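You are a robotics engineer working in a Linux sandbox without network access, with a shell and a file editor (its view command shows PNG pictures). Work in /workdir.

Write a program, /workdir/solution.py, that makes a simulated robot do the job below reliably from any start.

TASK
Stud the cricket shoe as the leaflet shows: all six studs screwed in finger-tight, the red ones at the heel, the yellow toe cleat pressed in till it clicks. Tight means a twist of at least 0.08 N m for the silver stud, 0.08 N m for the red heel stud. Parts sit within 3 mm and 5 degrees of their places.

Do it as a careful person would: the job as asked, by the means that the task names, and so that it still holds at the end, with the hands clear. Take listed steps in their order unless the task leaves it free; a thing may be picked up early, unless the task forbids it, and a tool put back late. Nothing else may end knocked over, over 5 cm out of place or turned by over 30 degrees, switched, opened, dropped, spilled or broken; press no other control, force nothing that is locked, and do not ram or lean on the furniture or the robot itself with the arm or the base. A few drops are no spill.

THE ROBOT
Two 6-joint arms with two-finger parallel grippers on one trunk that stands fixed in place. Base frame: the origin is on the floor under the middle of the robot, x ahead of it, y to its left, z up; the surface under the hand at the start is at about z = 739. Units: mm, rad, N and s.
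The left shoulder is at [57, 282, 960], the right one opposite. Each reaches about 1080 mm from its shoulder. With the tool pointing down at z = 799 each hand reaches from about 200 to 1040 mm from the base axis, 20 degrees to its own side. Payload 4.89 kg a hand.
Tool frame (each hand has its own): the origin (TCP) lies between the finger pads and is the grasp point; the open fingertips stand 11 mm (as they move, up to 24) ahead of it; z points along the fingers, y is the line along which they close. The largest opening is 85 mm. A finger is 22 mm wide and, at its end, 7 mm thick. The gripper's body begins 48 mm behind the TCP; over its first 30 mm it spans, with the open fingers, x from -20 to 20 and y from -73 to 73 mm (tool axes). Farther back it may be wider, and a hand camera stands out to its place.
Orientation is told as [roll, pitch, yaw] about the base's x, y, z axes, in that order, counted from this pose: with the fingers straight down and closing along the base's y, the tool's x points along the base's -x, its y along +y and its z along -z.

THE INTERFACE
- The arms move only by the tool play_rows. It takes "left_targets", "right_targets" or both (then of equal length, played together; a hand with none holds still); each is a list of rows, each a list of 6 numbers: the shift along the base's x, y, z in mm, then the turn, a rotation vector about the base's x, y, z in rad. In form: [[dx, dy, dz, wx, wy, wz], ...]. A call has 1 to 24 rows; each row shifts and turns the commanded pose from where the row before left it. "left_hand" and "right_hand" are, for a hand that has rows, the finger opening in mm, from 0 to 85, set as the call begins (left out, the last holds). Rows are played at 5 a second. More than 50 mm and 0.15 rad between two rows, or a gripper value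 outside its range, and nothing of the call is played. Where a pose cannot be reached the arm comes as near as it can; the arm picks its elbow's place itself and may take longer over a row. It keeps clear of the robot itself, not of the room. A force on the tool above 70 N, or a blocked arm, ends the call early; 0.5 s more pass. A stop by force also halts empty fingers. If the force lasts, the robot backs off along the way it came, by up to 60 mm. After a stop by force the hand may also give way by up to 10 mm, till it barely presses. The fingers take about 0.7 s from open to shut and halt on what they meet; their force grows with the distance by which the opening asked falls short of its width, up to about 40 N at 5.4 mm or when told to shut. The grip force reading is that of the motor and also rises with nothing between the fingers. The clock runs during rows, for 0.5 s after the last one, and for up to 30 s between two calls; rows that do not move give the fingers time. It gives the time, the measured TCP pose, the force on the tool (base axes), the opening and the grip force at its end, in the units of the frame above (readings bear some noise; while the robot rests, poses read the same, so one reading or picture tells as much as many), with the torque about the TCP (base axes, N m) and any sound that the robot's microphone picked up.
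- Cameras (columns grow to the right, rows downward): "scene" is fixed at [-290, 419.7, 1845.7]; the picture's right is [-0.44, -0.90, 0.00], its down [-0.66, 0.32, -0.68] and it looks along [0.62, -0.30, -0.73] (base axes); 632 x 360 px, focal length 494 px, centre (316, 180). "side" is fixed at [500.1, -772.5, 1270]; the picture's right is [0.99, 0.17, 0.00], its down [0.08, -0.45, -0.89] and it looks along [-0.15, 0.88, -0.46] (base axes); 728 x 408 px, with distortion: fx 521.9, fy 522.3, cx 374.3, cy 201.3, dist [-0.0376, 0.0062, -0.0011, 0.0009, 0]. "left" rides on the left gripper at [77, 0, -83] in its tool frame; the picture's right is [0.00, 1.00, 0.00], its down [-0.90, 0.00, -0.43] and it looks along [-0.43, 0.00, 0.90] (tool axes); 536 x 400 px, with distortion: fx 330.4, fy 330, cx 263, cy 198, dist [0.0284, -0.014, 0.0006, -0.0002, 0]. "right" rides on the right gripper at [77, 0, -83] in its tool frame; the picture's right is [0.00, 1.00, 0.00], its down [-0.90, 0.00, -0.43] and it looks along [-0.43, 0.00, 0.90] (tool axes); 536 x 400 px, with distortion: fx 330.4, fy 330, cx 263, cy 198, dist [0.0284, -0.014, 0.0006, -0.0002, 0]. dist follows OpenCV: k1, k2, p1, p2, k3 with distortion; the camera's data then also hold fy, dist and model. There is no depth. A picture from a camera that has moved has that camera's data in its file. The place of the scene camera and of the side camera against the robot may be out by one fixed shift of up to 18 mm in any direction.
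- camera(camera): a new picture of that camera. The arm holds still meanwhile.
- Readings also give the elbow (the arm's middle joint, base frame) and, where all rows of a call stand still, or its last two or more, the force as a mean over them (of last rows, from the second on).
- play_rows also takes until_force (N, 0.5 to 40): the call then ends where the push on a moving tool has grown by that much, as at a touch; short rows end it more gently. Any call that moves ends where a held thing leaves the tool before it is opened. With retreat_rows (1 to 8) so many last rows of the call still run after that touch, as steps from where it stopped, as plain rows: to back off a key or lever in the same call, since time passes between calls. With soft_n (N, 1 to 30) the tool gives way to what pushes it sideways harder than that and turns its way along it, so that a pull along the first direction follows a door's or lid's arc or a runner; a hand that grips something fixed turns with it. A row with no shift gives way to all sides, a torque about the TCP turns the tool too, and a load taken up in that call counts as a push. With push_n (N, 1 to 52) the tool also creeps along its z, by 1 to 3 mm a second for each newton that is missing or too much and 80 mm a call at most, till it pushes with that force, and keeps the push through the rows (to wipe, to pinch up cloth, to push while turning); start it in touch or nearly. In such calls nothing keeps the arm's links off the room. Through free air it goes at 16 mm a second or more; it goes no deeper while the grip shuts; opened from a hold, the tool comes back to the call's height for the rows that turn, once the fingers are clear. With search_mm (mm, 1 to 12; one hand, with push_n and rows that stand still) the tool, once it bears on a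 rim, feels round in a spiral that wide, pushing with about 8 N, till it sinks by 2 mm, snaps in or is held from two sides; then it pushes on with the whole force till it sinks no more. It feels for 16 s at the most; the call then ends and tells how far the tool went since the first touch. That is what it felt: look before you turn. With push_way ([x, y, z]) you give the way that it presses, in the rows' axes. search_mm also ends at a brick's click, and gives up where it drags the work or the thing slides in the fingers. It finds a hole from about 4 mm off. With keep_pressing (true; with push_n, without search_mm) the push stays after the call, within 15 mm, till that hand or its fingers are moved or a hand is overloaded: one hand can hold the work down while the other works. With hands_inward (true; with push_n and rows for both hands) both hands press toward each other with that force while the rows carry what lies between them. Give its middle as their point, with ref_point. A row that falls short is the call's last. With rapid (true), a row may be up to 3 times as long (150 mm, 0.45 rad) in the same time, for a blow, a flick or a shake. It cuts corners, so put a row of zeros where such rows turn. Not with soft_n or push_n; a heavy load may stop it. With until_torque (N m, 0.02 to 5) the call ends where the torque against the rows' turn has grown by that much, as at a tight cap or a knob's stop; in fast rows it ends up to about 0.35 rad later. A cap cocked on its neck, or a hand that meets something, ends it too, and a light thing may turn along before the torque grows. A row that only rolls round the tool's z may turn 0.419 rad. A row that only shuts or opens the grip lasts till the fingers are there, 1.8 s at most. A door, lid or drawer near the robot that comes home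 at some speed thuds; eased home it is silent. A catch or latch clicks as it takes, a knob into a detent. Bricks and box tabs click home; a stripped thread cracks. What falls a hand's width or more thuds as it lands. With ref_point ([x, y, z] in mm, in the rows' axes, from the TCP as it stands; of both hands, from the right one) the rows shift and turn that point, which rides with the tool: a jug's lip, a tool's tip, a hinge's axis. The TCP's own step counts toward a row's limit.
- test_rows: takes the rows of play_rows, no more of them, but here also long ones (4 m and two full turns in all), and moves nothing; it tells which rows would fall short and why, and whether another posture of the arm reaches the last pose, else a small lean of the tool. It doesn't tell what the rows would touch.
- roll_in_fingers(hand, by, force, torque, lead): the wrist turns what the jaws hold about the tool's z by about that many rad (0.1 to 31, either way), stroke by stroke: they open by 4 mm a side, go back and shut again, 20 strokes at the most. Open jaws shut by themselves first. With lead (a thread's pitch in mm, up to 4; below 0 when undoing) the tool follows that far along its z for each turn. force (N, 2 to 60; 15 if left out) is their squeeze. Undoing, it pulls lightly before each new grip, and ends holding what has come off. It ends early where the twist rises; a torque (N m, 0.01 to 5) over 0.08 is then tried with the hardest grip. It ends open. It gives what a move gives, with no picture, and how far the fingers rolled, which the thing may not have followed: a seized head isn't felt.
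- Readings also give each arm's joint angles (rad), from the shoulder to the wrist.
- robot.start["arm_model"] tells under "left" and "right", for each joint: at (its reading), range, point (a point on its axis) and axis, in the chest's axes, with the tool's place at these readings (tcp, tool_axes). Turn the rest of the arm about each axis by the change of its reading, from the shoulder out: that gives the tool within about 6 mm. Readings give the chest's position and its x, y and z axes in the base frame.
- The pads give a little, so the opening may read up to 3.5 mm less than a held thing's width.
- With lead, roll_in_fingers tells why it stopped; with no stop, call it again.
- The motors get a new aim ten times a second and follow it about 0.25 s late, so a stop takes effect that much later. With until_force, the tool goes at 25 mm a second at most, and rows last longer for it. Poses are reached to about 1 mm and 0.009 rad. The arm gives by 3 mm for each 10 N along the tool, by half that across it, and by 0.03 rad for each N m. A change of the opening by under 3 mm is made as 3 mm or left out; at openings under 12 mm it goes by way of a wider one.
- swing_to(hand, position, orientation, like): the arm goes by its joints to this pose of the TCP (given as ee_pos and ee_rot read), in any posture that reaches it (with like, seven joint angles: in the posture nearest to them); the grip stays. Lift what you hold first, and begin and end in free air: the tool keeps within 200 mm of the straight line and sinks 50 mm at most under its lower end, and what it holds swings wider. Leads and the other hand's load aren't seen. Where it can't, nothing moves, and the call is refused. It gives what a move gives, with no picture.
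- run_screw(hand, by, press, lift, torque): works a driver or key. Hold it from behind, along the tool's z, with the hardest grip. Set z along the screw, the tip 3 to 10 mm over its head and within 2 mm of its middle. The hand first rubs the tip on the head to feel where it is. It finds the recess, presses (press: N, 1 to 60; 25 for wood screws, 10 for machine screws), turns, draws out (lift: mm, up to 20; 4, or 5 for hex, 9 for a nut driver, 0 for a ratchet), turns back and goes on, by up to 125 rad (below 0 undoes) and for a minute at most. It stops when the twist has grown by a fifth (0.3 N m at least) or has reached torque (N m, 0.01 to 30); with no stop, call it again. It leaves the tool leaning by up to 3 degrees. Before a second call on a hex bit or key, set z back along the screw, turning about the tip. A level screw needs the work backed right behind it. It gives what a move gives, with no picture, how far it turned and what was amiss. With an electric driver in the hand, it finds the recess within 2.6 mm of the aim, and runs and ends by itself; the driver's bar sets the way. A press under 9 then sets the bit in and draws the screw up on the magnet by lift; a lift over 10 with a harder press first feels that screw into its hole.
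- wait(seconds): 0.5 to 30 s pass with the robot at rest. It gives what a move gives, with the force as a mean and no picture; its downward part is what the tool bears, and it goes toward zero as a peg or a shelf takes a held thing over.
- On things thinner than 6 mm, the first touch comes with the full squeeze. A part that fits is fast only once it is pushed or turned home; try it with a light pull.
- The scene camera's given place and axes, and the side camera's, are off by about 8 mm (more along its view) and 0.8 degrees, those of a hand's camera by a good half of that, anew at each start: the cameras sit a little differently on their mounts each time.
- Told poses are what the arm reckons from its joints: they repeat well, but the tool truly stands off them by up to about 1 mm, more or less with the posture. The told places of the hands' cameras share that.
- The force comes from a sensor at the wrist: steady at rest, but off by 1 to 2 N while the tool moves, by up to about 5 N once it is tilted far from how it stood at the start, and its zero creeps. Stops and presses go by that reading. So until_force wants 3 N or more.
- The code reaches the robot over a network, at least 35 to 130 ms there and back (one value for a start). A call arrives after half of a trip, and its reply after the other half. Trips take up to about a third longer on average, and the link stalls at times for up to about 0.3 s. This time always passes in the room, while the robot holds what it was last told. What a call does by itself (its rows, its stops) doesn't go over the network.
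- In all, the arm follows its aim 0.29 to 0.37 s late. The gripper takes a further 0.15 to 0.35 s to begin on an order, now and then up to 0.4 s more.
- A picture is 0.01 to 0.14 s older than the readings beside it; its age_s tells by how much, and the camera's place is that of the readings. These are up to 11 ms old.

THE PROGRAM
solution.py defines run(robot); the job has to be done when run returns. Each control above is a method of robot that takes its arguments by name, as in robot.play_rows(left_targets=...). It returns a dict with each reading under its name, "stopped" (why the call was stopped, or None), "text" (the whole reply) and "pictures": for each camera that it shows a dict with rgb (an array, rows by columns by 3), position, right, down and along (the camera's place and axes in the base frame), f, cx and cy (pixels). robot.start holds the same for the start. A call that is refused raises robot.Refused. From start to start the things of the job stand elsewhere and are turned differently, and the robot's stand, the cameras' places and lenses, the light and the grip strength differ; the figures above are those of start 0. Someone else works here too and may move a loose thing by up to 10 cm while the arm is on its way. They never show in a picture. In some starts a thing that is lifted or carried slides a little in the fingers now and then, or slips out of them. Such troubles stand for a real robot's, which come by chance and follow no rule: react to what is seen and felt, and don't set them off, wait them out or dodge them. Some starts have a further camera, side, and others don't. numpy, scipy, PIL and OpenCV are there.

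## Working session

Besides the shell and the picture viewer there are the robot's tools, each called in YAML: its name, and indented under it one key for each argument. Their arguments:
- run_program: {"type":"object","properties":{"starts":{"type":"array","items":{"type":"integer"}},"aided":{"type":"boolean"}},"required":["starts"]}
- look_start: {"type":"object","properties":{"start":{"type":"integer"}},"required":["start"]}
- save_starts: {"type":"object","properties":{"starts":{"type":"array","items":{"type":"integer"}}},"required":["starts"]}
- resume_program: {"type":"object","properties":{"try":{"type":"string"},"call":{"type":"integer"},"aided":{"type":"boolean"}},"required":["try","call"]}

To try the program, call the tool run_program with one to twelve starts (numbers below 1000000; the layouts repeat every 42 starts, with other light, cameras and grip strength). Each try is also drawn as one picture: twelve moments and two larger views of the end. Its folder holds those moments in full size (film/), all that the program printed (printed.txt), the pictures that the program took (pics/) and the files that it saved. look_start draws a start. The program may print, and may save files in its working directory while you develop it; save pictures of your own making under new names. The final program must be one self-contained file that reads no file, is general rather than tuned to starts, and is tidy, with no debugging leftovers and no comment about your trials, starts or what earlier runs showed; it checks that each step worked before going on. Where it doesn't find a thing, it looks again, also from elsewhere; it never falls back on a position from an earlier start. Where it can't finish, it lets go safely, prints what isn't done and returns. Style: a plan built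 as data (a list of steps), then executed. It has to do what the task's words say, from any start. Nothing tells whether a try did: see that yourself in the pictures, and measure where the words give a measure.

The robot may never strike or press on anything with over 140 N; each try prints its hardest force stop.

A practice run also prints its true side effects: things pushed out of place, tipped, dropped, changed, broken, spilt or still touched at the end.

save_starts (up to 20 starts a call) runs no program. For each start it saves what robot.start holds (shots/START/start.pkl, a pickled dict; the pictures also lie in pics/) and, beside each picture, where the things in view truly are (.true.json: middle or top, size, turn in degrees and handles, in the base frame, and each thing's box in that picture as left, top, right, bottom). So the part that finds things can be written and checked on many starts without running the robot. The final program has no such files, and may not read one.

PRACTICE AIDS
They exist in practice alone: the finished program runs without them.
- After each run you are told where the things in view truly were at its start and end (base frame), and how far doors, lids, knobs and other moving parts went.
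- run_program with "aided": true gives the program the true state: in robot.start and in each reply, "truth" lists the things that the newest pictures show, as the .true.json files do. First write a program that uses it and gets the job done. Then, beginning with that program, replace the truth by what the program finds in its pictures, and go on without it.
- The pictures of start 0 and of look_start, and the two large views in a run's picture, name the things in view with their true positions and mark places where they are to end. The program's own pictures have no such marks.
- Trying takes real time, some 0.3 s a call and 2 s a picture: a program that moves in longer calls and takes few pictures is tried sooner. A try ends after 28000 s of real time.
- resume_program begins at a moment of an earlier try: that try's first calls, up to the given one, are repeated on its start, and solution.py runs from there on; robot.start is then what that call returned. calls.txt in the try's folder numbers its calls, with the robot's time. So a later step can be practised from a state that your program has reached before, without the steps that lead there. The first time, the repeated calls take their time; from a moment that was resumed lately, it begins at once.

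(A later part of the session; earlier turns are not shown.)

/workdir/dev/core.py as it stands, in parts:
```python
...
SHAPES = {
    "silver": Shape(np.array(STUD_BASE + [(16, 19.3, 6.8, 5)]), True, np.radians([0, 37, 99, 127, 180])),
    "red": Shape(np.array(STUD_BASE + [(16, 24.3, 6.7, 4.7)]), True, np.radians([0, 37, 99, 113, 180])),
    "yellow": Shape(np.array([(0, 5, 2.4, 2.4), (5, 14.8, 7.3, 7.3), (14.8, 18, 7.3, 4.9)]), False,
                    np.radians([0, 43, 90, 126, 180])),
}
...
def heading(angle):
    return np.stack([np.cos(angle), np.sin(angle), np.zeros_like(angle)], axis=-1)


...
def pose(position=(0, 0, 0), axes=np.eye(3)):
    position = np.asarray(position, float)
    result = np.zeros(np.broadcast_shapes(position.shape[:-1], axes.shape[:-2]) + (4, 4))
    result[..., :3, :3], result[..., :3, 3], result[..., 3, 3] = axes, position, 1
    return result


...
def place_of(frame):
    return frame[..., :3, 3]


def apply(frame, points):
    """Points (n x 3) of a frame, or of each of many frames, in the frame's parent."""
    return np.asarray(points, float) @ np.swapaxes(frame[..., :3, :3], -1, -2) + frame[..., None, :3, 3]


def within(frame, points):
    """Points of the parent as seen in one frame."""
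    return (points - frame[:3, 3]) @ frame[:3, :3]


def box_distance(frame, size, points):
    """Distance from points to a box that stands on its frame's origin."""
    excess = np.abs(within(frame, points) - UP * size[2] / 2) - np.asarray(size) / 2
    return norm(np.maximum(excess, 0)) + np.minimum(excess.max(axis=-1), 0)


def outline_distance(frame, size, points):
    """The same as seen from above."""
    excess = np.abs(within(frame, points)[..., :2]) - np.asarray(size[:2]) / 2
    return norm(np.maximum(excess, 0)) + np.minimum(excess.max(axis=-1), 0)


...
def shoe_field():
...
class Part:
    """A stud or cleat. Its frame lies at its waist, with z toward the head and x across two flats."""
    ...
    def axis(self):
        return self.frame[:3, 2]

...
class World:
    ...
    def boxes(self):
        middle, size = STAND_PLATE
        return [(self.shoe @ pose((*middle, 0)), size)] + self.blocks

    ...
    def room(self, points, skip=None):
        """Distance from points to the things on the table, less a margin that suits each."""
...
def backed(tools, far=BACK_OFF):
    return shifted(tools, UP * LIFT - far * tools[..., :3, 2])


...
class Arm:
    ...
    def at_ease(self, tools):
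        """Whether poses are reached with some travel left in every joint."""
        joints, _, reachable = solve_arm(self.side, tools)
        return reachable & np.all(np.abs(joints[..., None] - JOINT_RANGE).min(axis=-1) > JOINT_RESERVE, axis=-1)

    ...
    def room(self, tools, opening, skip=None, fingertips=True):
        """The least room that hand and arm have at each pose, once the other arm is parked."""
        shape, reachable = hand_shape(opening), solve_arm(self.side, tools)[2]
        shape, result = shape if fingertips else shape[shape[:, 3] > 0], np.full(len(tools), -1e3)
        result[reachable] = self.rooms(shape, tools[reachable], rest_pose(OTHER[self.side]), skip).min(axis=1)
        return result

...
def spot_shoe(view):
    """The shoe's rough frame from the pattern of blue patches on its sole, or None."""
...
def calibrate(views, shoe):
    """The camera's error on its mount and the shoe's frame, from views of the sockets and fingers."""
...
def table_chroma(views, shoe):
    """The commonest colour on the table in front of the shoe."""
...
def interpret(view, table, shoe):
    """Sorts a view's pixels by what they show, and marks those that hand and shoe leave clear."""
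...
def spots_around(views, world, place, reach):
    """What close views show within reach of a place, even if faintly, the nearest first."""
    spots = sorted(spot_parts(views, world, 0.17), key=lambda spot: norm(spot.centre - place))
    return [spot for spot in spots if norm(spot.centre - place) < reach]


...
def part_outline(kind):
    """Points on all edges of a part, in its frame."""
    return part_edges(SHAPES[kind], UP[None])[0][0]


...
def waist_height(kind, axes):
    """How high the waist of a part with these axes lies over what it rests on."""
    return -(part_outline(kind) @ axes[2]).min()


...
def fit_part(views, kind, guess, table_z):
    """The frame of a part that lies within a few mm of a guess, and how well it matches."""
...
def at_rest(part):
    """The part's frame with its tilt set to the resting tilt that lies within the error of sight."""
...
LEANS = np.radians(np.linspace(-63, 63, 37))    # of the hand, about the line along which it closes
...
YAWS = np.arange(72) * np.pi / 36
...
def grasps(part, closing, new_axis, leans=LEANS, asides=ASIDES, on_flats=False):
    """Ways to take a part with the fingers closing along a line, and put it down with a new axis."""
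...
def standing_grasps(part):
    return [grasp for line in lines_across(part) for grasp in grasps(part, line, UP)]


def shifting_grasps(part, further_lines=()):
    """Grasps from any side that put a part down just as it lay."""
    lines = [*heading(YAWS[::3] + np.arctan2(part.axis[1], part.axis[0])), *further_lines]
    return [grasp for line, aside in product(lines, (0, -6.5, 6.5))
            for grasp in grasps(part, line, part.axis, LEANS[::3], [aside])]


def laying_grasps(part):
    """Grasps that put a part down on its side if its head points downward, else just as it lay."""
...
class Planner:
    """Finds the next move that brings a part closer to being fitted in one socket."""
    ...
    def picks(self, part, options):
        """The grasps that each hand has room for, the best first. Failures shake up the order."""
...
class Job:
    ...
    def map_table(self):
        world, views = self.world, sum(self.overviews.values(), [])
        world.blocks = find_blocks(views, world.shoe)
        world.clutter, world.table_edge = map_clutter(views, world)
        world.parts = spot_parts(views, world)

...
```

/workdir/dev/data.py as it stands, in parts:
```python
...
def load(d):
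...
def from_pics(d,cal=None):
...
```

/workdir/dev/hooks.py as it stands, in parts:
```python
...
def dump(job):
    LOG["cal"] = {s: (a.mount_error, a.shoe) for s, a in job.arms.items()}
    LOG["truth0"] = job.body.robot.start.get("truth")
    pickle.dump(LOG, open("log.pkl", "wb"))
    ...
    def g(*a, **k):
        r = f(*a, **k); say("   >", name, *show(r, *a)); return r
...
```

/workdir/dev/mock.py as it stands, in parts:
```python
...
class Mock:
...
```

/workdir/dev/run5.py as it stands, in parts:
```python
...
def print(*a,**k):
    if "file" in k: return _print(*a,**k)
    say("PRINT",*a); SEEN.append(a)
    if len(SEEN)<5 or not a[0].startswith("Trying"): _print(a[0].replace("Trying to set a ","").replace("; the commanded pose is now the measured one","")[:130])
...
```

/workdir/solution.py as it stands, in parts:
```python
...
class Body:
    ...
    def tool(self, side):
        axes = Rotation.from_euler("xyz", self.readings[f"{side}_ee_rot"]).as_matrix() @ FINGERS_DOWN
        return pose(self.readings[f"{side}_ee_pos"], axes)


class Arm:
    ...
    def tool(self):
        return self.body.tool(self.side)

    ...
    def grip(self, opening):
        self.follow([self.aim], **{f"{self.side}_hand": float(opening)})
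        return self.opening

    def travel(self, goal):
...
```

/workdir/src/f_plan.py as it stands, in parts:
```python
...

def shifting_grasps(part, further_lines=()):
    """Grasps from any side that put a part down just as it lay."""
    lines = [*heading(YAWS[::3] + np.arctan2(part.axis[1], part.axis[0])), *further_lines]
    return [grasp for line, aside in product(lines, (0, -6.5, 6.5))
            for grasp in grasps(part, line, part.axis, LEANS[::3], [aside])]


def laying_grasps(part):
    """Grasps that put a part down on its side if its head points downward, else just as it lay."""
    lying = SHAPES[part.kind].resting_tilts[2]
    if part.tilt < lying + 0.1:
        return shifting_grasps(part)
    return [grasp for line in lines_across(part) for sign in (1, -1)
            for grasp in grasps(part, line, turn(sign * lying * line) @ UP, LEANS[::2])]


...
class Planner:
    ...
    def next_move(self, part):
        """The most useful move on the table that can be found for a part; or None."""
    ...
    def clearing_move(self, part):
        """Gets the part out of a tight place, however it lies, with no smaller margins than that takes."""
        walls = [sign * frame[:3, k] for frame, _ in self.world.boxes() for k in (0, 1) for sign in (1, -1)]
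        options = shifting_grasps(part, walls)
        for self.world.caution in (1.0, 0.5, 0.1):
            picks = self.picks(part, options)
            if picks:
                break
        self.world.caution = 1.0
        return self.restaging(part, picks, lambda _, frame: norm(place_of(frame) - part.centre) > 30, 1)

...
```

View /tmp/m.png

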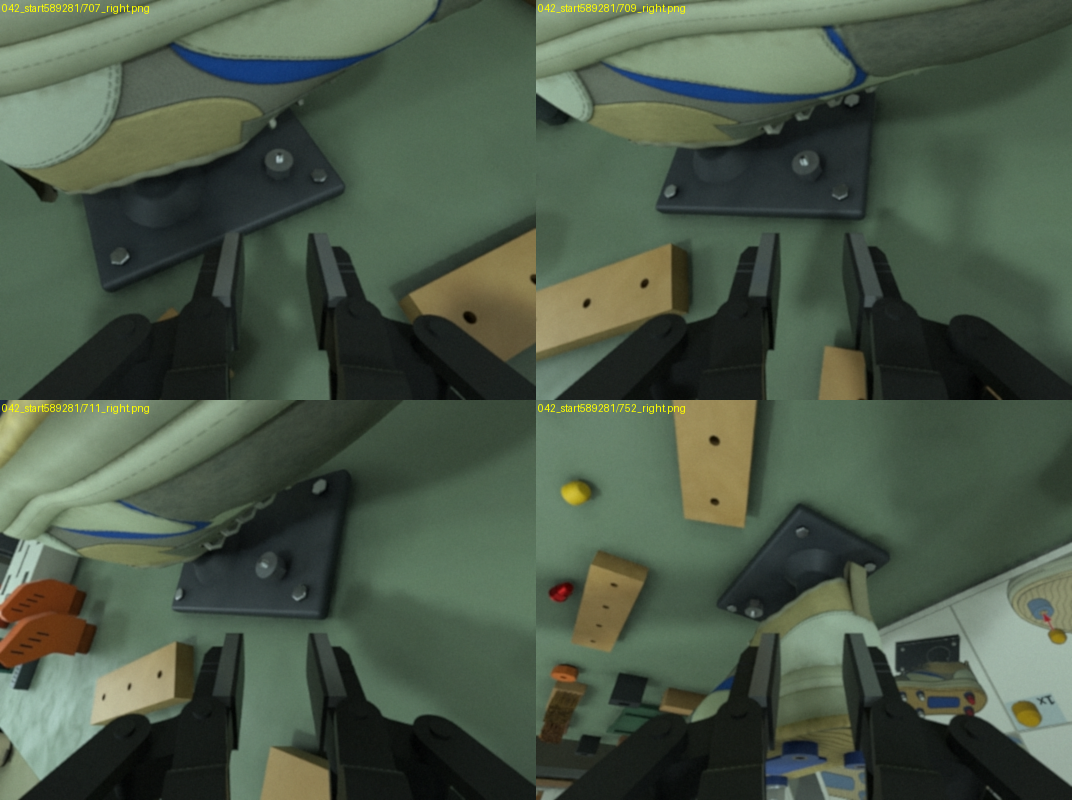

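```bash
cd /workdir && cat dev/data.py dev/mock.py; cat src/e_pose.py
```

```text
import sys,pickle,time,json,glob; sys.path.insert(0,'/workdir/dev')
from core import *
np.set_printoptions(precision=2,suppress=True,linewidth=200)
NV=15
def load(d):
    L=pickle.load(open(d+'/log.pkl','rb'))
    V=[]
    for v in L['views']:
        w=View(v['picture'],None,v['readings'].get(v['side']+'_gripper_width'))
        w.frame=w.told@L['cal'][v['side']][0]; w.side=v['side']; w.truth=v['truth']; w.n=v['n']; w.readings=v['readings']
        r=v['readings']; s=v['side']
        w.tool=pose(r[s+'_ee_pos'],Rotation.from_euler('xyz',r[s+'_ee_rot']).as_matrix()@FINGERS_DOWN)
        V.append(w)
    return L,V
def save(im,name='a'):
    cv2.imwrite(f'/tmp/v/{name}.png',np.clip(im,0,255)[...,::-1].astype(np.uint8))
def tile(ims,c):
    ims=[np.asarray(i,np.float32) for i in ims]
    h=max(i.shape[0] for i in ims); w=max(i.shape[1] for i in ims)
    out=np.zeros((h*((len(ims)+c-1)//c),w*c,3),np.float32)
    for k,i in enumerate(ims): out[k//c*h:k//c*h+i.shape[0],k%c*w:k%c*w+i.shape[1]]=i if i.ndim==3 else i[...,None]
    return out
def label(im,t,at=(3,12),col=(255,255,0)):
    u=np.ascontiguousarray(np.clip(im,0,255).astype(np.uint8)); cv2.putText(u,str(t),at,0,0.42,col,1); return u
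def surveyed(d,clutter=True):
    L,V=load(d); w=World(); w.shoe=L['cal']['right'][1]
    for side in('left','right'):
        vs=[v for v in V[:NV] if v.side==side]; t=table_chroma(vs,w.shoe)
        for v in V:
            if v.side==side: interpret(v,t,w.shoe); v.table=t
    w.blocks=find_blocks(V[:NV],w.shoe)
    if clutter: w.clutter,w.table_edge=map_clutter(V[:NV],w)
    return L,V,w
def overlay(v,kind,f,text='',size=160,half=20):
    c=place_of(f); q=v.project(c); r=int(2*half*330/norm(place_of(v.frame)-c)); k=size/r
    im=cv2.resize(cv2.getRectSubPix(v.rgb,(r,r),tuple(map(float,q))),(size,size),interpolation=cv2.INTER_CUBIC)
    im=label(im*min(2.2,230/im.max()),text)
    px,w=outline_in(v,SHAPES[kind],f[None])
    for p in px[0][norm(w[0])>0]:
        x,y=np.rint((p-q)*k+size/2-.5).astype(int)
        if 0<=x<size and 0<=y<size: im[y,x]=(0,255,255)
    return im
def from_pics(d,cal=None):
    V=[]
    for f in sorted(glob.glob(d+'/pics/*.png'),key=lambda f:int(f.split('/')[-1].split('_')[0])):
        n,side=f.split('/')[-1][:-4].split('_')
        if int(n)==0: continue
        p=json.load(open(f[:-3]+'json')); p['rgb']=cv2.imread(f)[...,::-1]
        v=View(p,None,85.); v.tool=v.told@np.linalg.inv(CAMERA_MOUNT); v.side=side; v.n=int(n)
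        if cal: v.frame=v.told@cal[side][0]
        V.append(v)
    return V
from data import *
import os
class Mock:
    class Refused(Exception): pass
    def __init__(s):
        s.T={'left':pose((390,500,1200),FINGERS_DOWN),'right':pose((390,-500,1200),FINGERS_DOWN)}; s.w={'left':85.,'right':85.}; s.rows=0; s.start=s.reply()
    def reply(s):
        r={'stopped':None,'text':''}
        for k,T in s.T.items():
            r[k+'_ee_pos']=place_of(T).copy(); r[k+'_ee_rot']=Rotation.from_matrix(T[:3,:3]@FINGERS_DOWN).as_euler('xyz'); r[k+'_gripper_width']=s.w[k]; r[k+'_force']=r[k+'_torque']=np.zeros(3)
        return r
    def play_rows(s,**k):
        for h in s.T:
            for r in k.get(h+'_targets',[]): s.T[h]=pose(place_of(s.T[h])+r[:3],turn(r[3:])@s.T[h][:3,:3]); s.rows+=1
            s.w[h]=k.get(h+'_hand',s.w[h])
        return s.reply()
def mock_job(d,nv=15):
    import data; data.NV=nv
    L,V,w=surveyed(d); m=Mock(); job=Job(m); job.world.__dict__.update(w.__dict__); job.world.parts=spot_parts(V[:nv],w)
    for s,a in job.arms.items(): a.mount_error,a.shoe=L['cal'][s]
    return job,m,L,V
def put(job,m,side,T,w=85.):
    m.T[side]=T; m.w[side]=w; job.body.readings=m.reply()


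# ---------------------------------------------------------------- how a part lies

FLATS = heading(np.arange(3) * np.pi / 3)
SCREEN = square(16, 0.5)
LEAST_MATCH, LEAST_TRACK = 0.24, 0.19   # scores of fit_part and of track below which no part is there


def depth_in_part(shape, points):
    """How deep points of a part's frame lie inside it; below zero outside."""
    height, depth = points[..., 2] + WAIST, -np.inf
    for k, (low, high, low_radius, high_radius) in enumerate(shape.pieces):
        if shape.threaded and k == 2:
            side = low_radius * np.cos(np.pi / 6) - np.abs(points @ FLATS.T).max(axis=-1)
        else:
            side = np.interp(height, (low, high), (low_radius, high_radius)) - np.hypot(points[..., 0], points[..., 1])
        depth = np.maximum(depth, np.minimum(side, np.minimum(height - low, high - height) + 0.1))
    return depth


def part_edges(shape, sights):
    """Short pieces of the edges seen from directions in the part's frame: middles and spans."""
    ends = []
    beside = np.arctan2(sights[:, 1], sights[:, 0])[:, None] + (np.pi / 2, -np.pi / 2)
    around = np.linspace(0, 2 * np.pi, 25) + np.zeros((len(sights), 1))
    rims = set()
    for k, (low, high, low_radius, high_radius) in enumerate(shape.pieces):
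        six_sided = shape.threaded and k == 2
        rims |= {(low, low_radius, six_sided), (high, high_radius, six_sided)}
        t = np.linspace(0, 1, 2 + int((high - low) / 2))[:, None]
        outward = heading(around[:, 2::4] if six_sided else beside)[:, :, None]
        lines = outward * (low_radius + t * (high_radius - low_radius)) + UP * (low + t * (high - low))
        ends.append([part.reshape(len(sights), -1, 3) for part in (lines[:, :, :-1], lines[:, :, 1:])])
    for height, radius, six_sided in sorted(rims):
        scale = np.cos(np.pi / 6) / np.cos(wrap(around, np.pi / 3)) if six_sided else np.ones_like(around)
        rim = (heading(around) * radius * scale[..., None] + UP * height)[:, ::1 if radius > 4 else 3]
        ends.append([rim[:, :-1], rim[:, 1:]])
    first, last = np.concatenate(ends, axis=2) - UP * WAIST
    middles = (first + last) / 2
    hidden = np.any([depth_in_part(shape, middles + sights[:, None] * far) > 0.15
                     for far in (0.7, 1.6, 3, 4.5, 6.5, 9, 12)], axis=0)
    return middles, (last - first) * ~hidden[..., None]


@lru_cache
def part_outline(kind):
    """Points on all edges of a part, in its frame."""
    return part_edges(SHAPES[kind], UP[None])[0][0]


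def edge_directions(view, blur):
    """Per pixel, the direction across an edge as a doubled angle, with a length from 0 to 1."""
    planes = cv2.GaussianBlur(np.log(view.rgb + 25), (0, 0), 0.6)
    light = planes.mean(axis=2, keepdims=True)
    planes = np.dstack([light, 1.5 * cv2.GaussianBlur(planes - light, (0, 0), 0.8)])
    dx, dy = (cv2.Scharr(planes, cv2.CV_32F, *order) / 32 for order in ((1, 0), (0, 1)))
    power = (dx * dx + dy * dy).sum(axis=2)
    scale = 0.5 * power + 0.5 * cv2.dilate(power, np.ones((3, 3))) + 8 * np.median(power) + 1e-4
    field = np.dstack([(dx * dx - dy * dy).sum(axis=2), 2 * (dx * dy).sum(axis=2)]) / scale[..., None]
    return cv2.GaussianBlur(field, (0, 0), blur)


def outline_in(view, shape, frames):
    """For each frame, the part's edges in a picture: pixels, and doubled directions weighted by length."""
    sights = unit(np.einsum("ni,nij->nj", place_of(view.frame) - place_of(frames), frames[:, :3, :3]))
    middles, spans = part_edges(shape, sights)
    first, last = (view.project(apply(frames, middles + side * spans)) for side in (-0.5, 0.5))
    span = (last - first) @ (1, 1j) * norm(place_of(view.frame) - place_of(frames[0])) / view.lens[0, 0]
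    doubled = -span * span / (np.abs(span) + 1e-9)
    return np.float32(first + last) / 2, np.dstack([doubled.real, doubled.imag])


def agreement(views, fields, shape, frames):
    """How well the edges of a part at each of the frames agree with those in the views."""
    total = length = 0
    for view, field in zip(views, fields):
        pixels, weights = outline_in(view, shape, frames)
        total += dot(cv2.remap(field, pixels, None, cv2.INTER_LINEAR), weights).sum(axis=1)
        length += norm(weights).sum(axis=1)
    return total / np.sqrt(length * 150 * len(views))


def polish(views, fields, shape, frame, spread, rounds=7):
    """The best frame near a first guess, by a random search that narrows; and its score."""
    random, spread = np.random.default_rng(0), np.array(spread, float)
    for _ in range(rounds):
        steps = random.normal(size=(20, 6)) * spread
        steps = np.vstack([steps, -steps])
        frames = pose(place_of(frame) + steps[:, :3], turn(steps[:, 3:]) @ frame[:3, :3])
        scores = agreement(views, fields, shape, frames)
        step = np.average(steps[np.argsort(scores)[-8:]], axis=0, weights=np.arange(1, 9))
        frame = pose(place_of(frame) + step[:3], turn(step[3:]) @ frame[:3, :3])
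        spread *= 0.8
    return frame, agreement(views, fields, shape, frame[None])[0]


def portrait(part, screen):
    """Where on a screen a part stands out from the table; bare metal does only where it mirrors the room."""
    shape, frame = SHAPES[part.kind], np.linalg.inv(screen) @ part.frame
    image = np.zeros(2 * np.array(SCREEN.shape[:2]), np.float32)
    for k, (low, high, low_radius, high_radius) in list(enumerate(shape.pieces))[::1 if frame[2, 2] > 0 else -1]:
        around = heading(np.pi / 6 + np.linspace(0, 2 * np.pi, 7 if shape.threaded and k == 2 else 19))
        a, b = apply(frame, [around * low_radius + UP * (low - WAIST), around * high_radius + UP * (high - WAIST)])
        faces = [a, b, *np.stack([a[:-1], a[1:], b[1:], b[:-1]], axis=1)]
        normals = np.vstack([-frame[:3, 2], frame[:3, 2], unit(np.cross(a[1:] - a[:-1], b[1:] - a[1:]))])
        is_bare = part.kind == "silver" or shape.threaded and k == 0
        shades = np.maximum(ramp((2 * normals[:, 2:] * normals - UP) @ screen[2, :3], -0.3, 0.1), not is_bare)
        for face, normal, shade in zip(faces, normals, shades):
            if normal[2] > 0:
                cv2.fillConvexPoly(image, np.rint(4 * (face - SCREEN[0, 0])[:, 1::-1]).astype(np.int32), shade)
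    return cv2.GaussianBlur(image, (0, 0), 2.5)[::2, ::2]


def likeness(views, colours, part):
    """How far the colours around a part follow its portraits, from 0 to 1."""
    explained = total = 1e-9
    near = norm(SCREEN) < 16
    for view, image in zip(views, colours):
        screen = pose(part.centre, turn(swing(UP, place_of(view.frame) - part.centre)))
        seen, drawn = (a[near] - a[near].mean(axis=0)
                       for a in (view.sample(image, apply(screen, SCREEN)), portrait(part, screen)))
        explained, total = explained + drawn @ seen @ np.linalg.lstsq(seen, drawn, rcond=None)[0], total + drawn @ drawn
    return explained / total


def waist_height(kind, axes):
    """How high the waist of a part with these axes lies over what it rests on."""
    return -(part_outline(kind) @ axes[2]).min()


def plausibility(kind, axes, height):
    """A weight that favours the ways in which a part comes to rest on the bare table."""
    unrest = np.abs(SHAPES[kind].resting_tilts - Part(kind, pose(axes=axes)).tilt).min()
    return 1 - 0.07 * ramp(unrest, 0.06, 0.2) - 0.15 * ramp(abs(height - waist_height(kind, axes)), 1.2, 3)


def best_places(views, kind, frames, table_z):
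    """Shifts frames that share one place to where each matches the views best. Also gives the scores."""
    guess, reach = place_of(frames[0]), np.arange(-15, 16)
    places = guess + grid(*[np.arange(-6.5, 6.6, 0.5)] * 2, range(-8, 9))
    shifts, scores, lengths = np.float32(grid(reach, reach)), 0, 0
    for view in views:
        field = edge_directions(view, 0.7)
        outlines, weights = outline_in(view, SHAPES[kind], frames)
        matches = np.float32([cv2.remap(field, pixels[shown] + shifts[:, None], None, cv2.INTER_LINEAR)
                              .reshape(len(reach), len(reach), -1) @ weight[shown].ravel()
                              for pixels, weight, shown in zip(outlines, weights, norm(weights) > 0)])
        cells = np.rint(view.project(places) - view.project(guess)).astype(int).clip(reach[0], reach[-1]) - reach[0]
        scores, lengths = scores + matches[:, cells[:, 0], cells[:, 1]], lengths + norm(weights).sum(axis=1)
    scores *= np.float32([plausibility(kind, frame[:3, :3], places[:, 2] - table_z) for frame in frames])
    return pose(places[scores.argmax(axis=1)], frames[:, :3, :3]), scores.max(axis=1) / np.sqrt(lengths)


def fit_part(views, kind, guess, table_z):
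    """The frame of a part that lies within a few mm of a guess, and how well it matches."""
    def colour_weight(frame):
        return likeness(views, colours, Part(kind, frame)) ** (1 if kind == "silver" else 5)

    shape, colours = SHAPES[kind], [chroma(view) for view in views]
    tilts = np.r_[shape.resting_tilts, np.radians([18, 60, 78, 152])]
    angles = np.array([(yaw, tilt, spin) for tilt in tilts
                       for yaw in np.arange(0, 2 * np.pi if np.sin(tilt) > 0.1 else np.pi / 3, np.pi / 15)
                       for spin in ((0, np.pi / 6) if shape.threaded and 0 < tilt < 1.2 else (0,))])
    frames, scores = best_places(views, kind, pose(guess, Rotation.from_euler("ZYZ", angles).as_matrix()), table_z)
    scores *= [colour_weight(frame) for frame in frames]
    fields, results = [edge_directions(view, 0.4) for view in views], []
    for tilt in (*tilts, *shape.resting_tilts[1:-1]):
        frame = frames[np.where(angles[:, 1] == tilt, scores, -np.inf).argmax()]
        scores[(angles[:, 1] == tilt) & (frames[:, :3, 2] @ frame[:3, 2] > 0.9)] = -np.inf
        frame, score = polish(views, fields, shape, frame, (0.25, 0.25, 0.5, 0.06, 0.06, 0.06))
        results.append((score * colour_weight(frame) * plausibility(kind, frame[:3, :3], frame[2, 3] - table_z), frame))
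    _, frame = max(results, key=lambda result: result[0])
    return polish(views, fields, shape, frame, (0.12, 0.12, 0.3, 0.03, 0.03, 0.03))


def at_rest(part):
    """The part's frame with its tilt set to the resting tilt that lies within the error of sight."""
    tilts = SHAPES[part.kind].resting_tilts
    change = tilts[np.abs(tilts - part.tilt).argmin()] - part.tilt
    if abs(change) > 0.14:
        return part.frame
    return pose(part.centre, turn(unit(np.cross(UP, part.axis)) * change) @ part.frame[:3, :3])


def track(view, part, reach):
    """How far a view shows a part from its frame, across the line of sight; and how well it matches."""
    eye = place_of(view.frame)
    distance = norm(part.centre - eye)
    pixels, weights = (rows[0] for rows in outline_in(view, SHAPES[part.kind], part.frame[None]))
    shifts = np.float32(square(reach, reach / 50)[..., :2].reshape(-1, 2) * view.lens[0, 0] / distance)
    edges = cv2.remap(edge_directions(view, 0.5), pixels + shifts[:, None], None, cv2.INTER_LINEAR)
    match = edges.reshape(len(shifts), -1) @ weights.ravel() / norm(weights).sum()
    return eye + view.rays(view.project(part.centre) + shifts[match.argmax()])[0] * distance - part.centre, match.max()
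```

```bash
cd /workdir && sed -n '/# Finding a way/,$p' src/b_world.py; cat dev/t_mc.py dev/t_falls.py
```

```text
    # Finding a way.

    def leg(self, start, end, needed):
        """Row poses of a straight way between two poses, slow where it is tight; None if it is blocked."""
        (lean0, spin0), (lean1, spin1) = lean_and_spin(start), lean_and_spin(end)
        short = wrap(spin1 - spin0)
        for spin in (short, short - np.copysign(2 * np.pi, short)):
            rows = int(np.ceil(max(norm(place_of(end) - place_of(start)) / ROW_SHIFT,
                                   np.hypot(norm(lean1 - lean0), spin) / ROW_TURN, 1)))
            while True:
                t = np.linspace(0, 1, 3 * rows + 1)
                poses = pose(place_of(start) + np.outer(t, place_of(end) - place_of(start)),
                             leaning(lean0 + np.outer(t, lean1 - lean0), spin0 + t * spin))
                if norm(turn_between(poses[:-3:3], poses[3::3])).max() <= ROW_TURN + 0.005:
                    break
                rows += 1
            joints, _, reachable = solve_arm(self.side, poses)
            if np.all(reachable[1:-1]) and np.abs(np.diff(joints, axis=0)).max() < 0.3:
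                rooms = self.rooms_now(poses[1:-1])
                if np.all(rooms >= needed(poses[1:-1])):
                    is_tight = np.r_[False, rooms.min(axis=1) < 16, False]
                    return list(poses[(np.arange(len(poses)) % 3 == 0) | is_tight][1:])
        return None

    def route(self, goal, margin):
        """Row poses of a free way to the goal, the quickest through scattered way points; or None."""
        start = self.aim
        ends = np.array([start, goal])
        at_ends = self.rooms_now(ends) - 1.5

        def needed(poses):
            """The margin, or less near an end that lacks it; but no ball may be the first to touch."""
            gain = norm(place_of(poses)[:, None] - place_of(ends)) * margin / 180
            each = (at_ends + gain[..., None]).min(axis=1)
            return np.maximum(np.minimum(each.min(axis=1, keepdims=True), margin), np.minimum(each, -1))

        def free(poses):
            return poses[solve_arm(self.side, poses)[2] & np.all(self.rooms_now(poses) >= needed(poses), axis=1)]

        direct = self.leg(start, goal, needed)
        if direct and self.fall_risk(ends).max() < 1.5:
            return direct
        scattered = [self.way_points(start, goal), self.exits(start), self.exits(goal)]
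        scattered += [self.low_points(start, goal)] if self.load else []
        nodes = np.concatenate([ends] + [free(points)[:70] for points in scattered])
        time = self.effort(nodes[:, None], nodes[None]) + 0.4
        time += norm(place_of(nodes)[:, None] - place_of(nodes)) / 400
        cost = time * (1 + np.add.outer(self.fall_risk(nodes), self.fall_risk(nodes)))
        ways, queue = {0: []}, [(cost[0, n] + time[n, 1], cost[0, n], n, 0) for n in range(1, len(nodes))]
        heapq.heapify(queue)
        while queue:
            _, spent, node, previous = heapq.heappop(queue)
            leg = None if node in ways else self.leg(nodes[previous], nodes[node], needed)
            if leg and node == 1:
                return ways[previous] + leg
            if leg:
                ways[node] = ways[previous] + leg + leg[-1:]
                for following in set(range(len(nodes))) - set(ways):
                    total = spent + cost[node, following]
                    heapq.heappush(queue, (total + time[following, 1], total, following, node))
        return None

    def fall_risk(self, tools):
        """A weight for carrying a part high up or near the table's edge, where a fall would lose it."""
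        if not self.load:
            return np.zeros(len(tools))
        _, inward, height = within(self.world.table_edge, place_of(tools @ self.load.frame)).T
        return 4 * ramp(height, 50, 200) + 10 * ramp(inward, 70, 0)

    def low_points(self, start, goal):
        points = self.way_points(start, goal)
        points[:, 2, 3] = min(start[2, 3], goal[2, 3]) + 12
        return pose(place_of(points), self.random.permutation(points)[:, :3, :3])

    def way_points(self, start, goal, count=240):
        (lean0, spin0), (lean1, spin1) = lean_and_spin(start), lean_and_spin(goal)
        random = self.random
        t = np.clip(random.uniform(-0.5, 1.5, (count, 1)), 0, 1)
        wild = random.uniform(0, 1, (count, 1)) ** 2
        places = place_of(start) + t * (place_of(goal) - place_of(start))
        places += np.outer(random.uniform(0, 280, count), UP)
        places += wild * random.uniform((-260, -160, 0), (120, 160, 100), (count, 3))
        leans = (lean0 + t * (lean1 - lean0)) * (1 - wild)
        spins = np.where(t[:, 0] < 0.5, spin0, spin1) + wild[:, 0] * random.uniform(-1.5, 1.5, count)
        return pose(places, leaning(leans, spins))

    def exits(self, end):
        """Poses over, behind and around one end of a way."""
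        straight = [way * far for way in (UP, -end[:3, 2]) for far in (50, 120, 200)]
        around = self.random.normal(30 * (UP - end[:3, 2]), 45, (20, 3))
        return shifted(end, np.vstack([straight, around]))

    # Moving.

    def follow(self, poses, **options):
        """Moves through poses, one to a row; tells whether a force or torque that was asked for stopped it."""
        for first in range(0, len(poses), 24):
            way = np.array([self.aim, *poses[first:first + 24]])
            way[:, :3, 3] = place_of(way).round(1)      # the robot takes shifts in tenths of a mm
            options[f"{self.side}_targets"] = rows_between(way[:-1], way[1:]).tolist()
            stopped = self.body.call("play_rows", **options)["stopped"]
            if stopped:
                self.aim = nearest_on(way, self.tool) if "row's line" in stopped else self.tool
                if "asked" not in stopped:
                    raise Trouble(f"the {self.side} hand was stopped: {stopped}")
                return True
            self.aim = way[-1]
        return False

    def grip(self, opening):
        self.follow([self.aim], **{f"{self.side}_hand": float(opening)})
        return self.opening

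    def travel(self, goal):
        way = next(filter(None, (self.route(goal, margin) for margin in (22, 16, 10, 5, 2))), None)
        if not way:
            raise Trouble(f"the {self.side} hand has no free way")
        self.follow(way + [goal])
        if norm(place_of(self.tool) - place_of(goal)) > 4:
            self.aim = self.tool
            raise Trouble(f"the {self.side} hand did not get to its aim")
        self.aim = moved(self.aim, 0.25 * rows_between(self.aim, self.tool))   # keeps the reckoning from drifting

    def glide(self, goal, step=12.0, **options):
        """A straight move in rows of the given length."""
        row = rows_between(self.aim, goal)
        count = int(np.ceil(max(norm(row[:3]) / step, norm(row[3:]) / ROW_TURN, 1)))
        return self.follow([*moved(self.aim, np.outer(np.arange(1, count + 1) / count, row)), goal], **options)

    def come_down(self, goal, beyond=0.0):
        """Goes to just over a goal and feels its way down; tells whether it touched something."""
        self.is_down = True
        if self.glide(shifted(goal, UP * LIFT), until_force=6):
            raise Trouble(f"the {self.side} hand met something on its way in")
        return self.glide(shifted(goal, -UP * beyond), 0.8, until_force=3.5)

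    def withdraw(self):
        self.follow([shifted(self.aim, UP * 2)] + [backed(self.aim, BACK_OFF * k / 3) for k in (0, 0, 1, 2, 3)])
        self.is_down = False

    def release(self):
        """Lets go of the part, notes where it was left, and backs off."""
        part = self.load
        self.grip(np.ptp(apply(part.frame, part_outline(part.kind))[:, 1]) + 9)
        self.load, part.frame = None, self.tool @ part.frame
        self.withdraw()

    def feel(self, point):
        """The torque on the resting tool about the upright through a point, as a mean of some readings."""
        samples = []
        for _ in range(3):
            self.body.call("wait", seconds=0.5)
            lever = (place_of(self.tool) - point) / 1000
            samples.append(self.reading("torque")[2] + np.cross(lever, self.reading("mean force"))[2])
        return np.mean(samples)

    def look(self):
        view = View(self.body.call("camera", camera=self.side)["pictures"][self.side], self.tool, self.opening)
        view.frame = view.told @ self.mount_error
        return view

    def look_from(self, tools, cost):
        """Looks from one of the poses that cost least; gives its index and the view."""
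        if not len(tools):
            raise Trouble(f"the {self.side} hand has nowhere to look from")
        best = np.argmin(cost + self.random.uniform(0, 0.15, len(tools)))
        self.travel(tools[best])
        return best, self.look()

    def park(self):
        if norm(place_of(self.tool) - place_of(rest_pose(self.side))) > 10:
            self.travel(rest_pose(self.side))

    def viewpoints(self, target, distances, steepest=0.9):
        """Free tool poses from which the camera sees the target, and the directions of view."""
        slant, bearing, roll, distance = grid(np.arange(0.08, steepest, 0.19), np.arange(12) * np.pi / 6,
                                              np.arange(12) * np.pi / 6, distances).T
        axes = leaning(slant[:, None] * heading(bearing), roll)
        sight = axes[:, :, 2]
        cameras = pose(target - sight * distance[:, None], axes @ turn((-0.1, 0, 0)))
        tools = cameras @ np.linalg.inv(CAMERA_MOUNT)
        room = self.room(tools, self.opening)
        good = self.at_ease(tools) & self.world.in_sight(place_of(cameras), target)
        good &= room > (30 if np.sum(good & (room > 30)) > 60 else 15)
        return tools[good], sight[good]
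from mock import *
from multiprocessing import Pool
cv2.setNumThreads(1)
def one(d):
    job,m,L,V=mock_job(d); w=job.world; w.parts=[]; out=[]
    rnd=np.random.default_rng(int(sys.argv[2])); P={k:Planner(w,list(job.arms.values()),s,k) for k,s in(('silver','near front'),('red','near heel'),('yellow','toe'))}
    while len(out)<int(sys.argv[1]):
        k=['silver','red','yellow'][rnd.integers(3)]; tilt=SHAPES[k].resting_tilts[[0,1,2,2,2,3,3,4][rnd.integers(8)]]
        R=Rotation.from_euler('ZYZ',[rnd.uniform(0,6.3),tilt,0 if tilt>1 else rnd.uniform(0,1)]).as_matrix()
        loc=np.array([rnd.uniform(-330,380),rnd.uniform(-260,150),waist_height(k,R)])
        f=pose(apply(w.shoe,[loc])[0],R); on=[s[2] for b,s in w.boxes() if outline_distance(b,s,place_of(f))<-4]
        if on: f[2,3]+=on[0]+.01; loc[2]+=on[0]
        gap=min(box_distance(b,s,apply(f,part_outline(k))).min() for b,s in w.boxes()); cl=w.clutter(loc*(1,1,0))
        if gap<0 or cl<6 or w.shoe_field(loc)<10 or within(w.table_edge,place_of(f))[1]<5: continue
        if gap>8 and cl>25 and rnd.uniform()>(.08 if loc[1]<-70 else .25): continue
        if gap>8 and cl<=25 and rnd.uniform()>.3: continue
        if on and rnd.uniform()>.25: continue
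        p=Part(k,f); w.parts=[p]; t=time.time()
        what='fit' if P[k].fitting_pick(p,f) else 'NONE'; used=0
        if what=='NONE':
          for name in('standing','laying','clearing'):
            P[k].patience=1500
            if getattr(P[k],name+'_move')(p): what=name; used=1500-P[k].patience; break
        nv=max(len(a.viewpoints(p.centre,(165,215,280,360),steepest=0.8)[0]) for a in job.arms.values()) if loc[1]>-75 else 99
        out.append((d[-7:],k[0],round(np.degrees(tilt)),loc.round().astype(int).tolist(),round(gap),round(float(cl)),what,nv,round(time.time()-t),used))
    return out
with Pool(2) as p: R=sum(p.map(one,['/workdir/runs/'+a for a in sys.argv[3:]]),[])
from collections import Counter
print(Counter(r[6] for r in R),'slowest',sorted(r[8] for r in R)[-4:],'used',sorted(r[9] for r in R)[-12:])
for r in R:
    if r[6]=='NONE' or r[7]<3: print(*r)
from data import *
import re
for run in sys.argv[1:]:
  for f in sorted(glob.glob('/workdir/runs/%s_*/trace.txt'%run)):
    T=open(f).read().split('\n')
    if not any('left the tool' in l for l in T): continue
    if not glob.glob(f.replace('trace.txt','log.pkl')): continue
    L=pickle.load(open(f.replace('trace.txt','log.pkl'),'rb')); shoe=L['cal']['right'][1]
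    def tip(l):
        p=re.search(r'\[(.*?)\] \[(.*?)\]',l); t=pose(np.array(p[1].split(','),float),Rotation.from_euler('xyz',np.array(p[2].split(','),float)).as_matrix()@FINGERS_DOWN); return within(shoe,apply(t,[(0,0,22)])[0])
    for i,l in enumerate(T):
        if ' grip<take' in l: g=l; n0=int(l.split()[0])
        if 'left the tool' in l and l[0].isdigit():
            n=int(l.split()[0]); before=[np.array(t['centre']) for v in L['views'] if v['n']<n0 for t in v['truth'] or [] if t.get('size',[99])[0]<20]
            new={tuple(within(shoe,np.array(t['centre'])).round(-1).astype(int).tolist()) for v in [v for v in L['views'] if v['n']>n][:14] for t in v['truth'] or [] if t.get('size',[99])[0]<20 and norm(np.array(before)-t['centre']).min()>4}
            a,b=tip(g),tip(l)
            print(f.split('/')[3].replace('_start','/'),l.split()[3][:14],re.search(r'row \d+',l)[0],'of',l.split()[4],'dt %.1f'%(float(l.split()[1])-float(g.split()[1])),'from',a.round(),'at',b.round(),'d %.0f'%norm(a-b),'->',*list(new)[:1])
```

```bash
cd /workdir && cat dev/core.py | head -5; cat dev/build.sh; cat > dev/t_under.py <<'EOF'
from mock import *
def job_from_pics(d):
    V=from_pics(d); m=Mock(); job=Job(m); w=job.world
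    first=V[0]; w.shoe=spot_shoe(first); k=1
    for side in('left','right'):
        a=job.arms[side]; vs=V[k:k+7]; k+=7
        assert all(v.side==side for v in vs)
        a.mount_error,a.shoe=calibrate(vs[:4],w.shoe); w.shoe=a.shoe
        for v in V:
            if v.side==side: v.frame=v.told@a.mount_error
        a.table_colour=table_chroma(vs,a.shoe)
        job.overviews[a]=[interpret(v,a.table_colour,a.shoe) for v in vs]
    job.map_table()
    return job,m,V
if __name__=='__main__':
    job,m,V=job_from_pics('/workdir/runs/042_start589281'); w=job.world
    print([(p.kind,within(w.shoe,p.centre).round()) for p in w.parts])
    a=job.arms['right']; vs=[v for v in V if v.n in(707,709,711)]
    for v in vs: v.opening=25.; interpret(v,a.table_colour,a.shoe)
    place=apply(w.shoe,[(-20,-20,20)])[0]
    sp=spots_around(vs,w,place,85); print([(p.kind,within(w.shoe,p.centre).round(1)) for p in sp])
    f,mt=fit_part(vs,'silver',sp[0].centre,w.table_z); p=Part('silver',f); print(within(w.shoe,p.centre),np.degrees(p.tilt),mt)
    p.frame=at_rest(p); w.parts=[q for q in w.parts if q.kind!='silver']+[p]
    pickle.dump((w.__dict__,{s:(a.mount_error,a.shoe) for s,a in job.arms.items()}),open('/tmp/under.pkl','wb'))
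    for name,opts in(('standing',standing_grasps(p)),('laying',laying_grasps(p)),('shifting',shifting_grasps(p))):
        print(name,len(opts))
        if not opts: continue
        T=np.array([g.tool for g in opts])
        for s,arm in job.arms.items():
            e=arm.at_ease(T)&arm.at_ease(backed(T))
            for w.caution in(1,.1):
                r=np.array([arm.room(t,25,p) for t in(T,backed(T,0),backed(T))]).min(axis=0)
                i=np.argsort(-np.where(e,r,-1e4))[:4]
                print(s,w.caution,e.sum(),[(round(np.degrees(opts[j].lean)),round(r[j],1)) for j in i])
EOF
python dev/t_under.py
```

```text
"""Stud a cricket shoe: screw in four silver and two red studs, then press in the toe cleat.

Everything is found with the hand cameras, which are first calibrated on the shoe's sockets.
A part that lies on its side is stood up before it is fitted. Lengths are in mm, angles in
rad, and a pose is a 4 x 4 matrix in the base frame.
#!/bin/sh
# usage: build.sh [dev run file]
cd /workdir
cat src/[a-y]_*.py > dev/core.py
if [ -n "$1" ]; then cat dev/core.py dev/hooks.py "$@" > solution.py; else cat dev/core.py src/z_run.py > solution.py; fi
[('yellow', array([ -60., -188.,   10.])), ('silver', array([  60., -230.,   10.])), ('silver', array([ 176., -224.,   10.])), ('red', array([-134., -216.,   10.])), ('silver', array([ -20., -186.,   10.])), ('red', array([  82., -184.,   10.])), ('silver', array([-260., -160.,   10.]))]
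[('silver', array([-24., -18.,  19.]))]
[-21.86 -21.42  20.12] 179.872856982915 0.5513747043851468
standing 186
left 1 89 [(60, np.float64(-1.5)), (56, np.float64(-9.0)), (-46, np.float64(-14.0)), (53, np.float64(-18.7))]
left 0.1 89 [(60, np.float64(2.3)), (56, np.float64(-4.5)), (-46, np.float64(-9.5)), (53, np.float64(-14.2))]
right 1 120 [(-46, np.float64(-14.0)), (56, np.float64(-17.4)), (53, np.float64(-19.5)), (-42, np.float64(-21.1))]
right 0.1 120 [(-46, np.float64(-9.5)), (56, np.float64(-12.9)), (53, np.float64(-15.0)), (-42, np.float64(-16.6))]
laying 42
left 1 18 [(35, np.float64(-11.5)), (-28, np.float64(-14.0)), (42, np.float64(-20.0)), (35, np.float64(-20.5))]
left 0.1 18 [(35, np.float64(-7.0)), (-28, np.float64(-9.5)), (42, np.float64(-15.5)), (35, np.float64(-16.0))]
right 1 21 [(35, np.float64(-11.5)), (-28, np.float64(-17.4)), (42, np.float64(-20.0)), (35, np.float64(-20.5))]
right 0.1 21 [(35, np.float64(-7.0)), (-28, np.float64(-12.9)), (42, np.float64(-15.5)), (35, np.float64(-16.0))]
shifting 576
left 1 333 [(-42, np.float64(-6.6)), (-42, np.float64(-9.0)), (53, np.float64(-11.5)), (-42, np.float64(-12.7))]
left 0.1 333 [(-42, np.float64(-2.1)), (-42, np.float64(-4.5)), (53, np.float64(-7.0)), (-42, np.float64(-8.2))]
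right 1 444 [(-42, np.float64(-6.6)), (53, np.float64(-9.0)), (-42, np.float64(-9.0)), (53, np.float64(-12.7))]
right 0.1 444 [(-42, np.float64(-2.1)), (53, np.float64(-4.5)), (-42, np.float64(-4.5)), (53, np.float64(-8.2))]
```

```bash
cd /workdir && cat > dev/t_cover.py <<'EOF'
from mock import *
import core
from multiprocessing import Pool
cv2.setNumThreads(1)
def world():
    W,cal=pickle.load(open('/tmp/under.pkl','rb')); m=Mock(); job=Job(m); job.world.__dict__.update(W)
    for s,a in job.arms.items(): a.mount_error,a.shoe=cal[s]
    return job,m
def row(y):
    job,m=world(); w=job.world; P=Planner(w,list(job.arms.values()),'near front','silver'); rnd=np.random.default_rng(y+500); out=''
    for x in range(-210,181,30):
        k='silver'; tilt=SHAPES[k].resting_tilts[[1,2,2,3,3,4][rnd.integers(6)]]
        R=Rotation.from_euler('ZYZ',[rnd.uniform(0,6.3),tilt,0]).as_matrix()
        loc=np.array([x,y,waist_height(k,R)]); f=pose(apply(w.shoe,[loc])[0],R); on=[s[2] for b,s in w.boxes() if outline_distance(b,s,place_of(f))<-2]
        if on: f[2,3]+=on[0]+.01; loc[2]+=on[0]
        gap=min(box_distance(b,s,apply(f,part_outline(k))).min() for b,s in w.boxes())
        if gap<0 or w.clutter(loc*(1,1,0))<6 or w.shoe_field(loc)<10: out+='  '; continue
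        p=Part(k,f); w.parts=[p]; walls=[sign*fr[:3,i] for fr,_ in w.boxes() for i in(0,1) for sign in(1,-1)]
        lines=[*heading(YAWS[::3]+np.arctan2(p.axis[1],p.axis[0])),*walls]; c='X'
        for name,leans in(('.',LEANS[::3]),('+',LEANS)):
            opts=[g for line,aside in product(lines,(0,-6.5,6.5)) for g in grasps(p,line,p.axis,leans,[aside])]+standing_grasps(p)*(name=='+')
            w.caution=.1
            if P.picks(p,opts): c=name; break
        out+=c+' '
    return '%4d '%y+out
if __name__=='__main__':
    with Pool(2) as p: print('\n'.join(p.map(row,range(105,-76,-15))))
EOF
time python dev/t_cover.py; nproc
```

```text
 105 . . . X X X X X X X X . X . 
  90 . . X X X X X X X . . . . . 
  75 . . X X X X X X X . . . . . 
  60 . . X X X   X X X . . . . . 
  45 . .   X X X X X X X X . . . 
  30 . .   X   X X X X X X + . . 
  15 . .       X X X X X X . . . 
   0 . .         X X X X X . . . 
 -15 . .       X + + X X . . . . 
 -30 . .   .   . . . X . . . . . 
 -45 . .   . . . . . . . . . . . 
 -60 . . .   .   . . . . . . . . 
 -75 . . .   . . . . . . . . . . 
2
real	0m51.149s
user	1m33.669s
sys	0m1.170s
```

```bash
cd /workdir && python - <<'EOF'
p='src/f_plan.py'; s=open(p).read()
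s=s.replace('''def shifting_grasps(part, further_lines=()):''','''def shifting_grasps(part, leans, further_lines=()):''')
s=s.replace('''for grasp in grasps(part, line, part.axis, LEANS[::3], [aside])]''','''for grasp in grasps(part, line, part.axis, leans, [aside])]''')
s=s.replace('''        return shifting_grasps(part)
''','''        return shifting_grasps(part, LEANS[::3])
''')
s=s.replace('''options = shifting_grasps(part, walls)''','''options = shifting_grasps(part, LEANS, walls)''')
open(p,'w').write(s)
EOF
sh dev/build.sh; python dev/lint.py solution.py; diff solution.py dev/final_v4.py
cat > /tmp/t.py <<'EOF'
import sys; sys.path.insert(0,'/workdir/dev')
from t_cover import *
job,m=world(); w=job.world; p=w.parts[-1]; P=Planner(w,list(job.arms.values()),'near front','silver')
t=time.time(); mv=P.next_move(p); print(time.time()-t)
if mv:
    g=mv.pick.grasp; a=mv.pick.arm; print(a.side,np.degrees(g.lean),mv.pick.opening,within(w.shoe,place_of(mv.frame)),a.room(g.tool[None],25,p))
    a.grip(mv.pick.opening); a.travel(backed(g.tool)); print('rows',m.rows,time.time()-t)
EOF
python /tmp/t.py
```

```text
def run
long lines []
1233c1233
< def shifting_grasps(part, leans, further_lines=()):
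---
> def shifting_grasps(part, further_lines=()):
1237c1237
<             for grasp in grasps(part, line, part.axis, leans, [aside])]
---
>             for grasp in grasps(part, line, part.axis, LEANS[::3], [aside])]
1244c1244
<         return shifting_grasps(part, LEANS[::3])
---
>         return shifting_grasps(part)
1376c1376
<         options = shifting_grasps(part, LEANS, walls)
---
>         options = shifting_grasps(part, walls)
1.3154597282409668
right 56.0 28.0 [ -45.  -105.     7.8] [-0.5]
rows 28 1.3241496086120605
```

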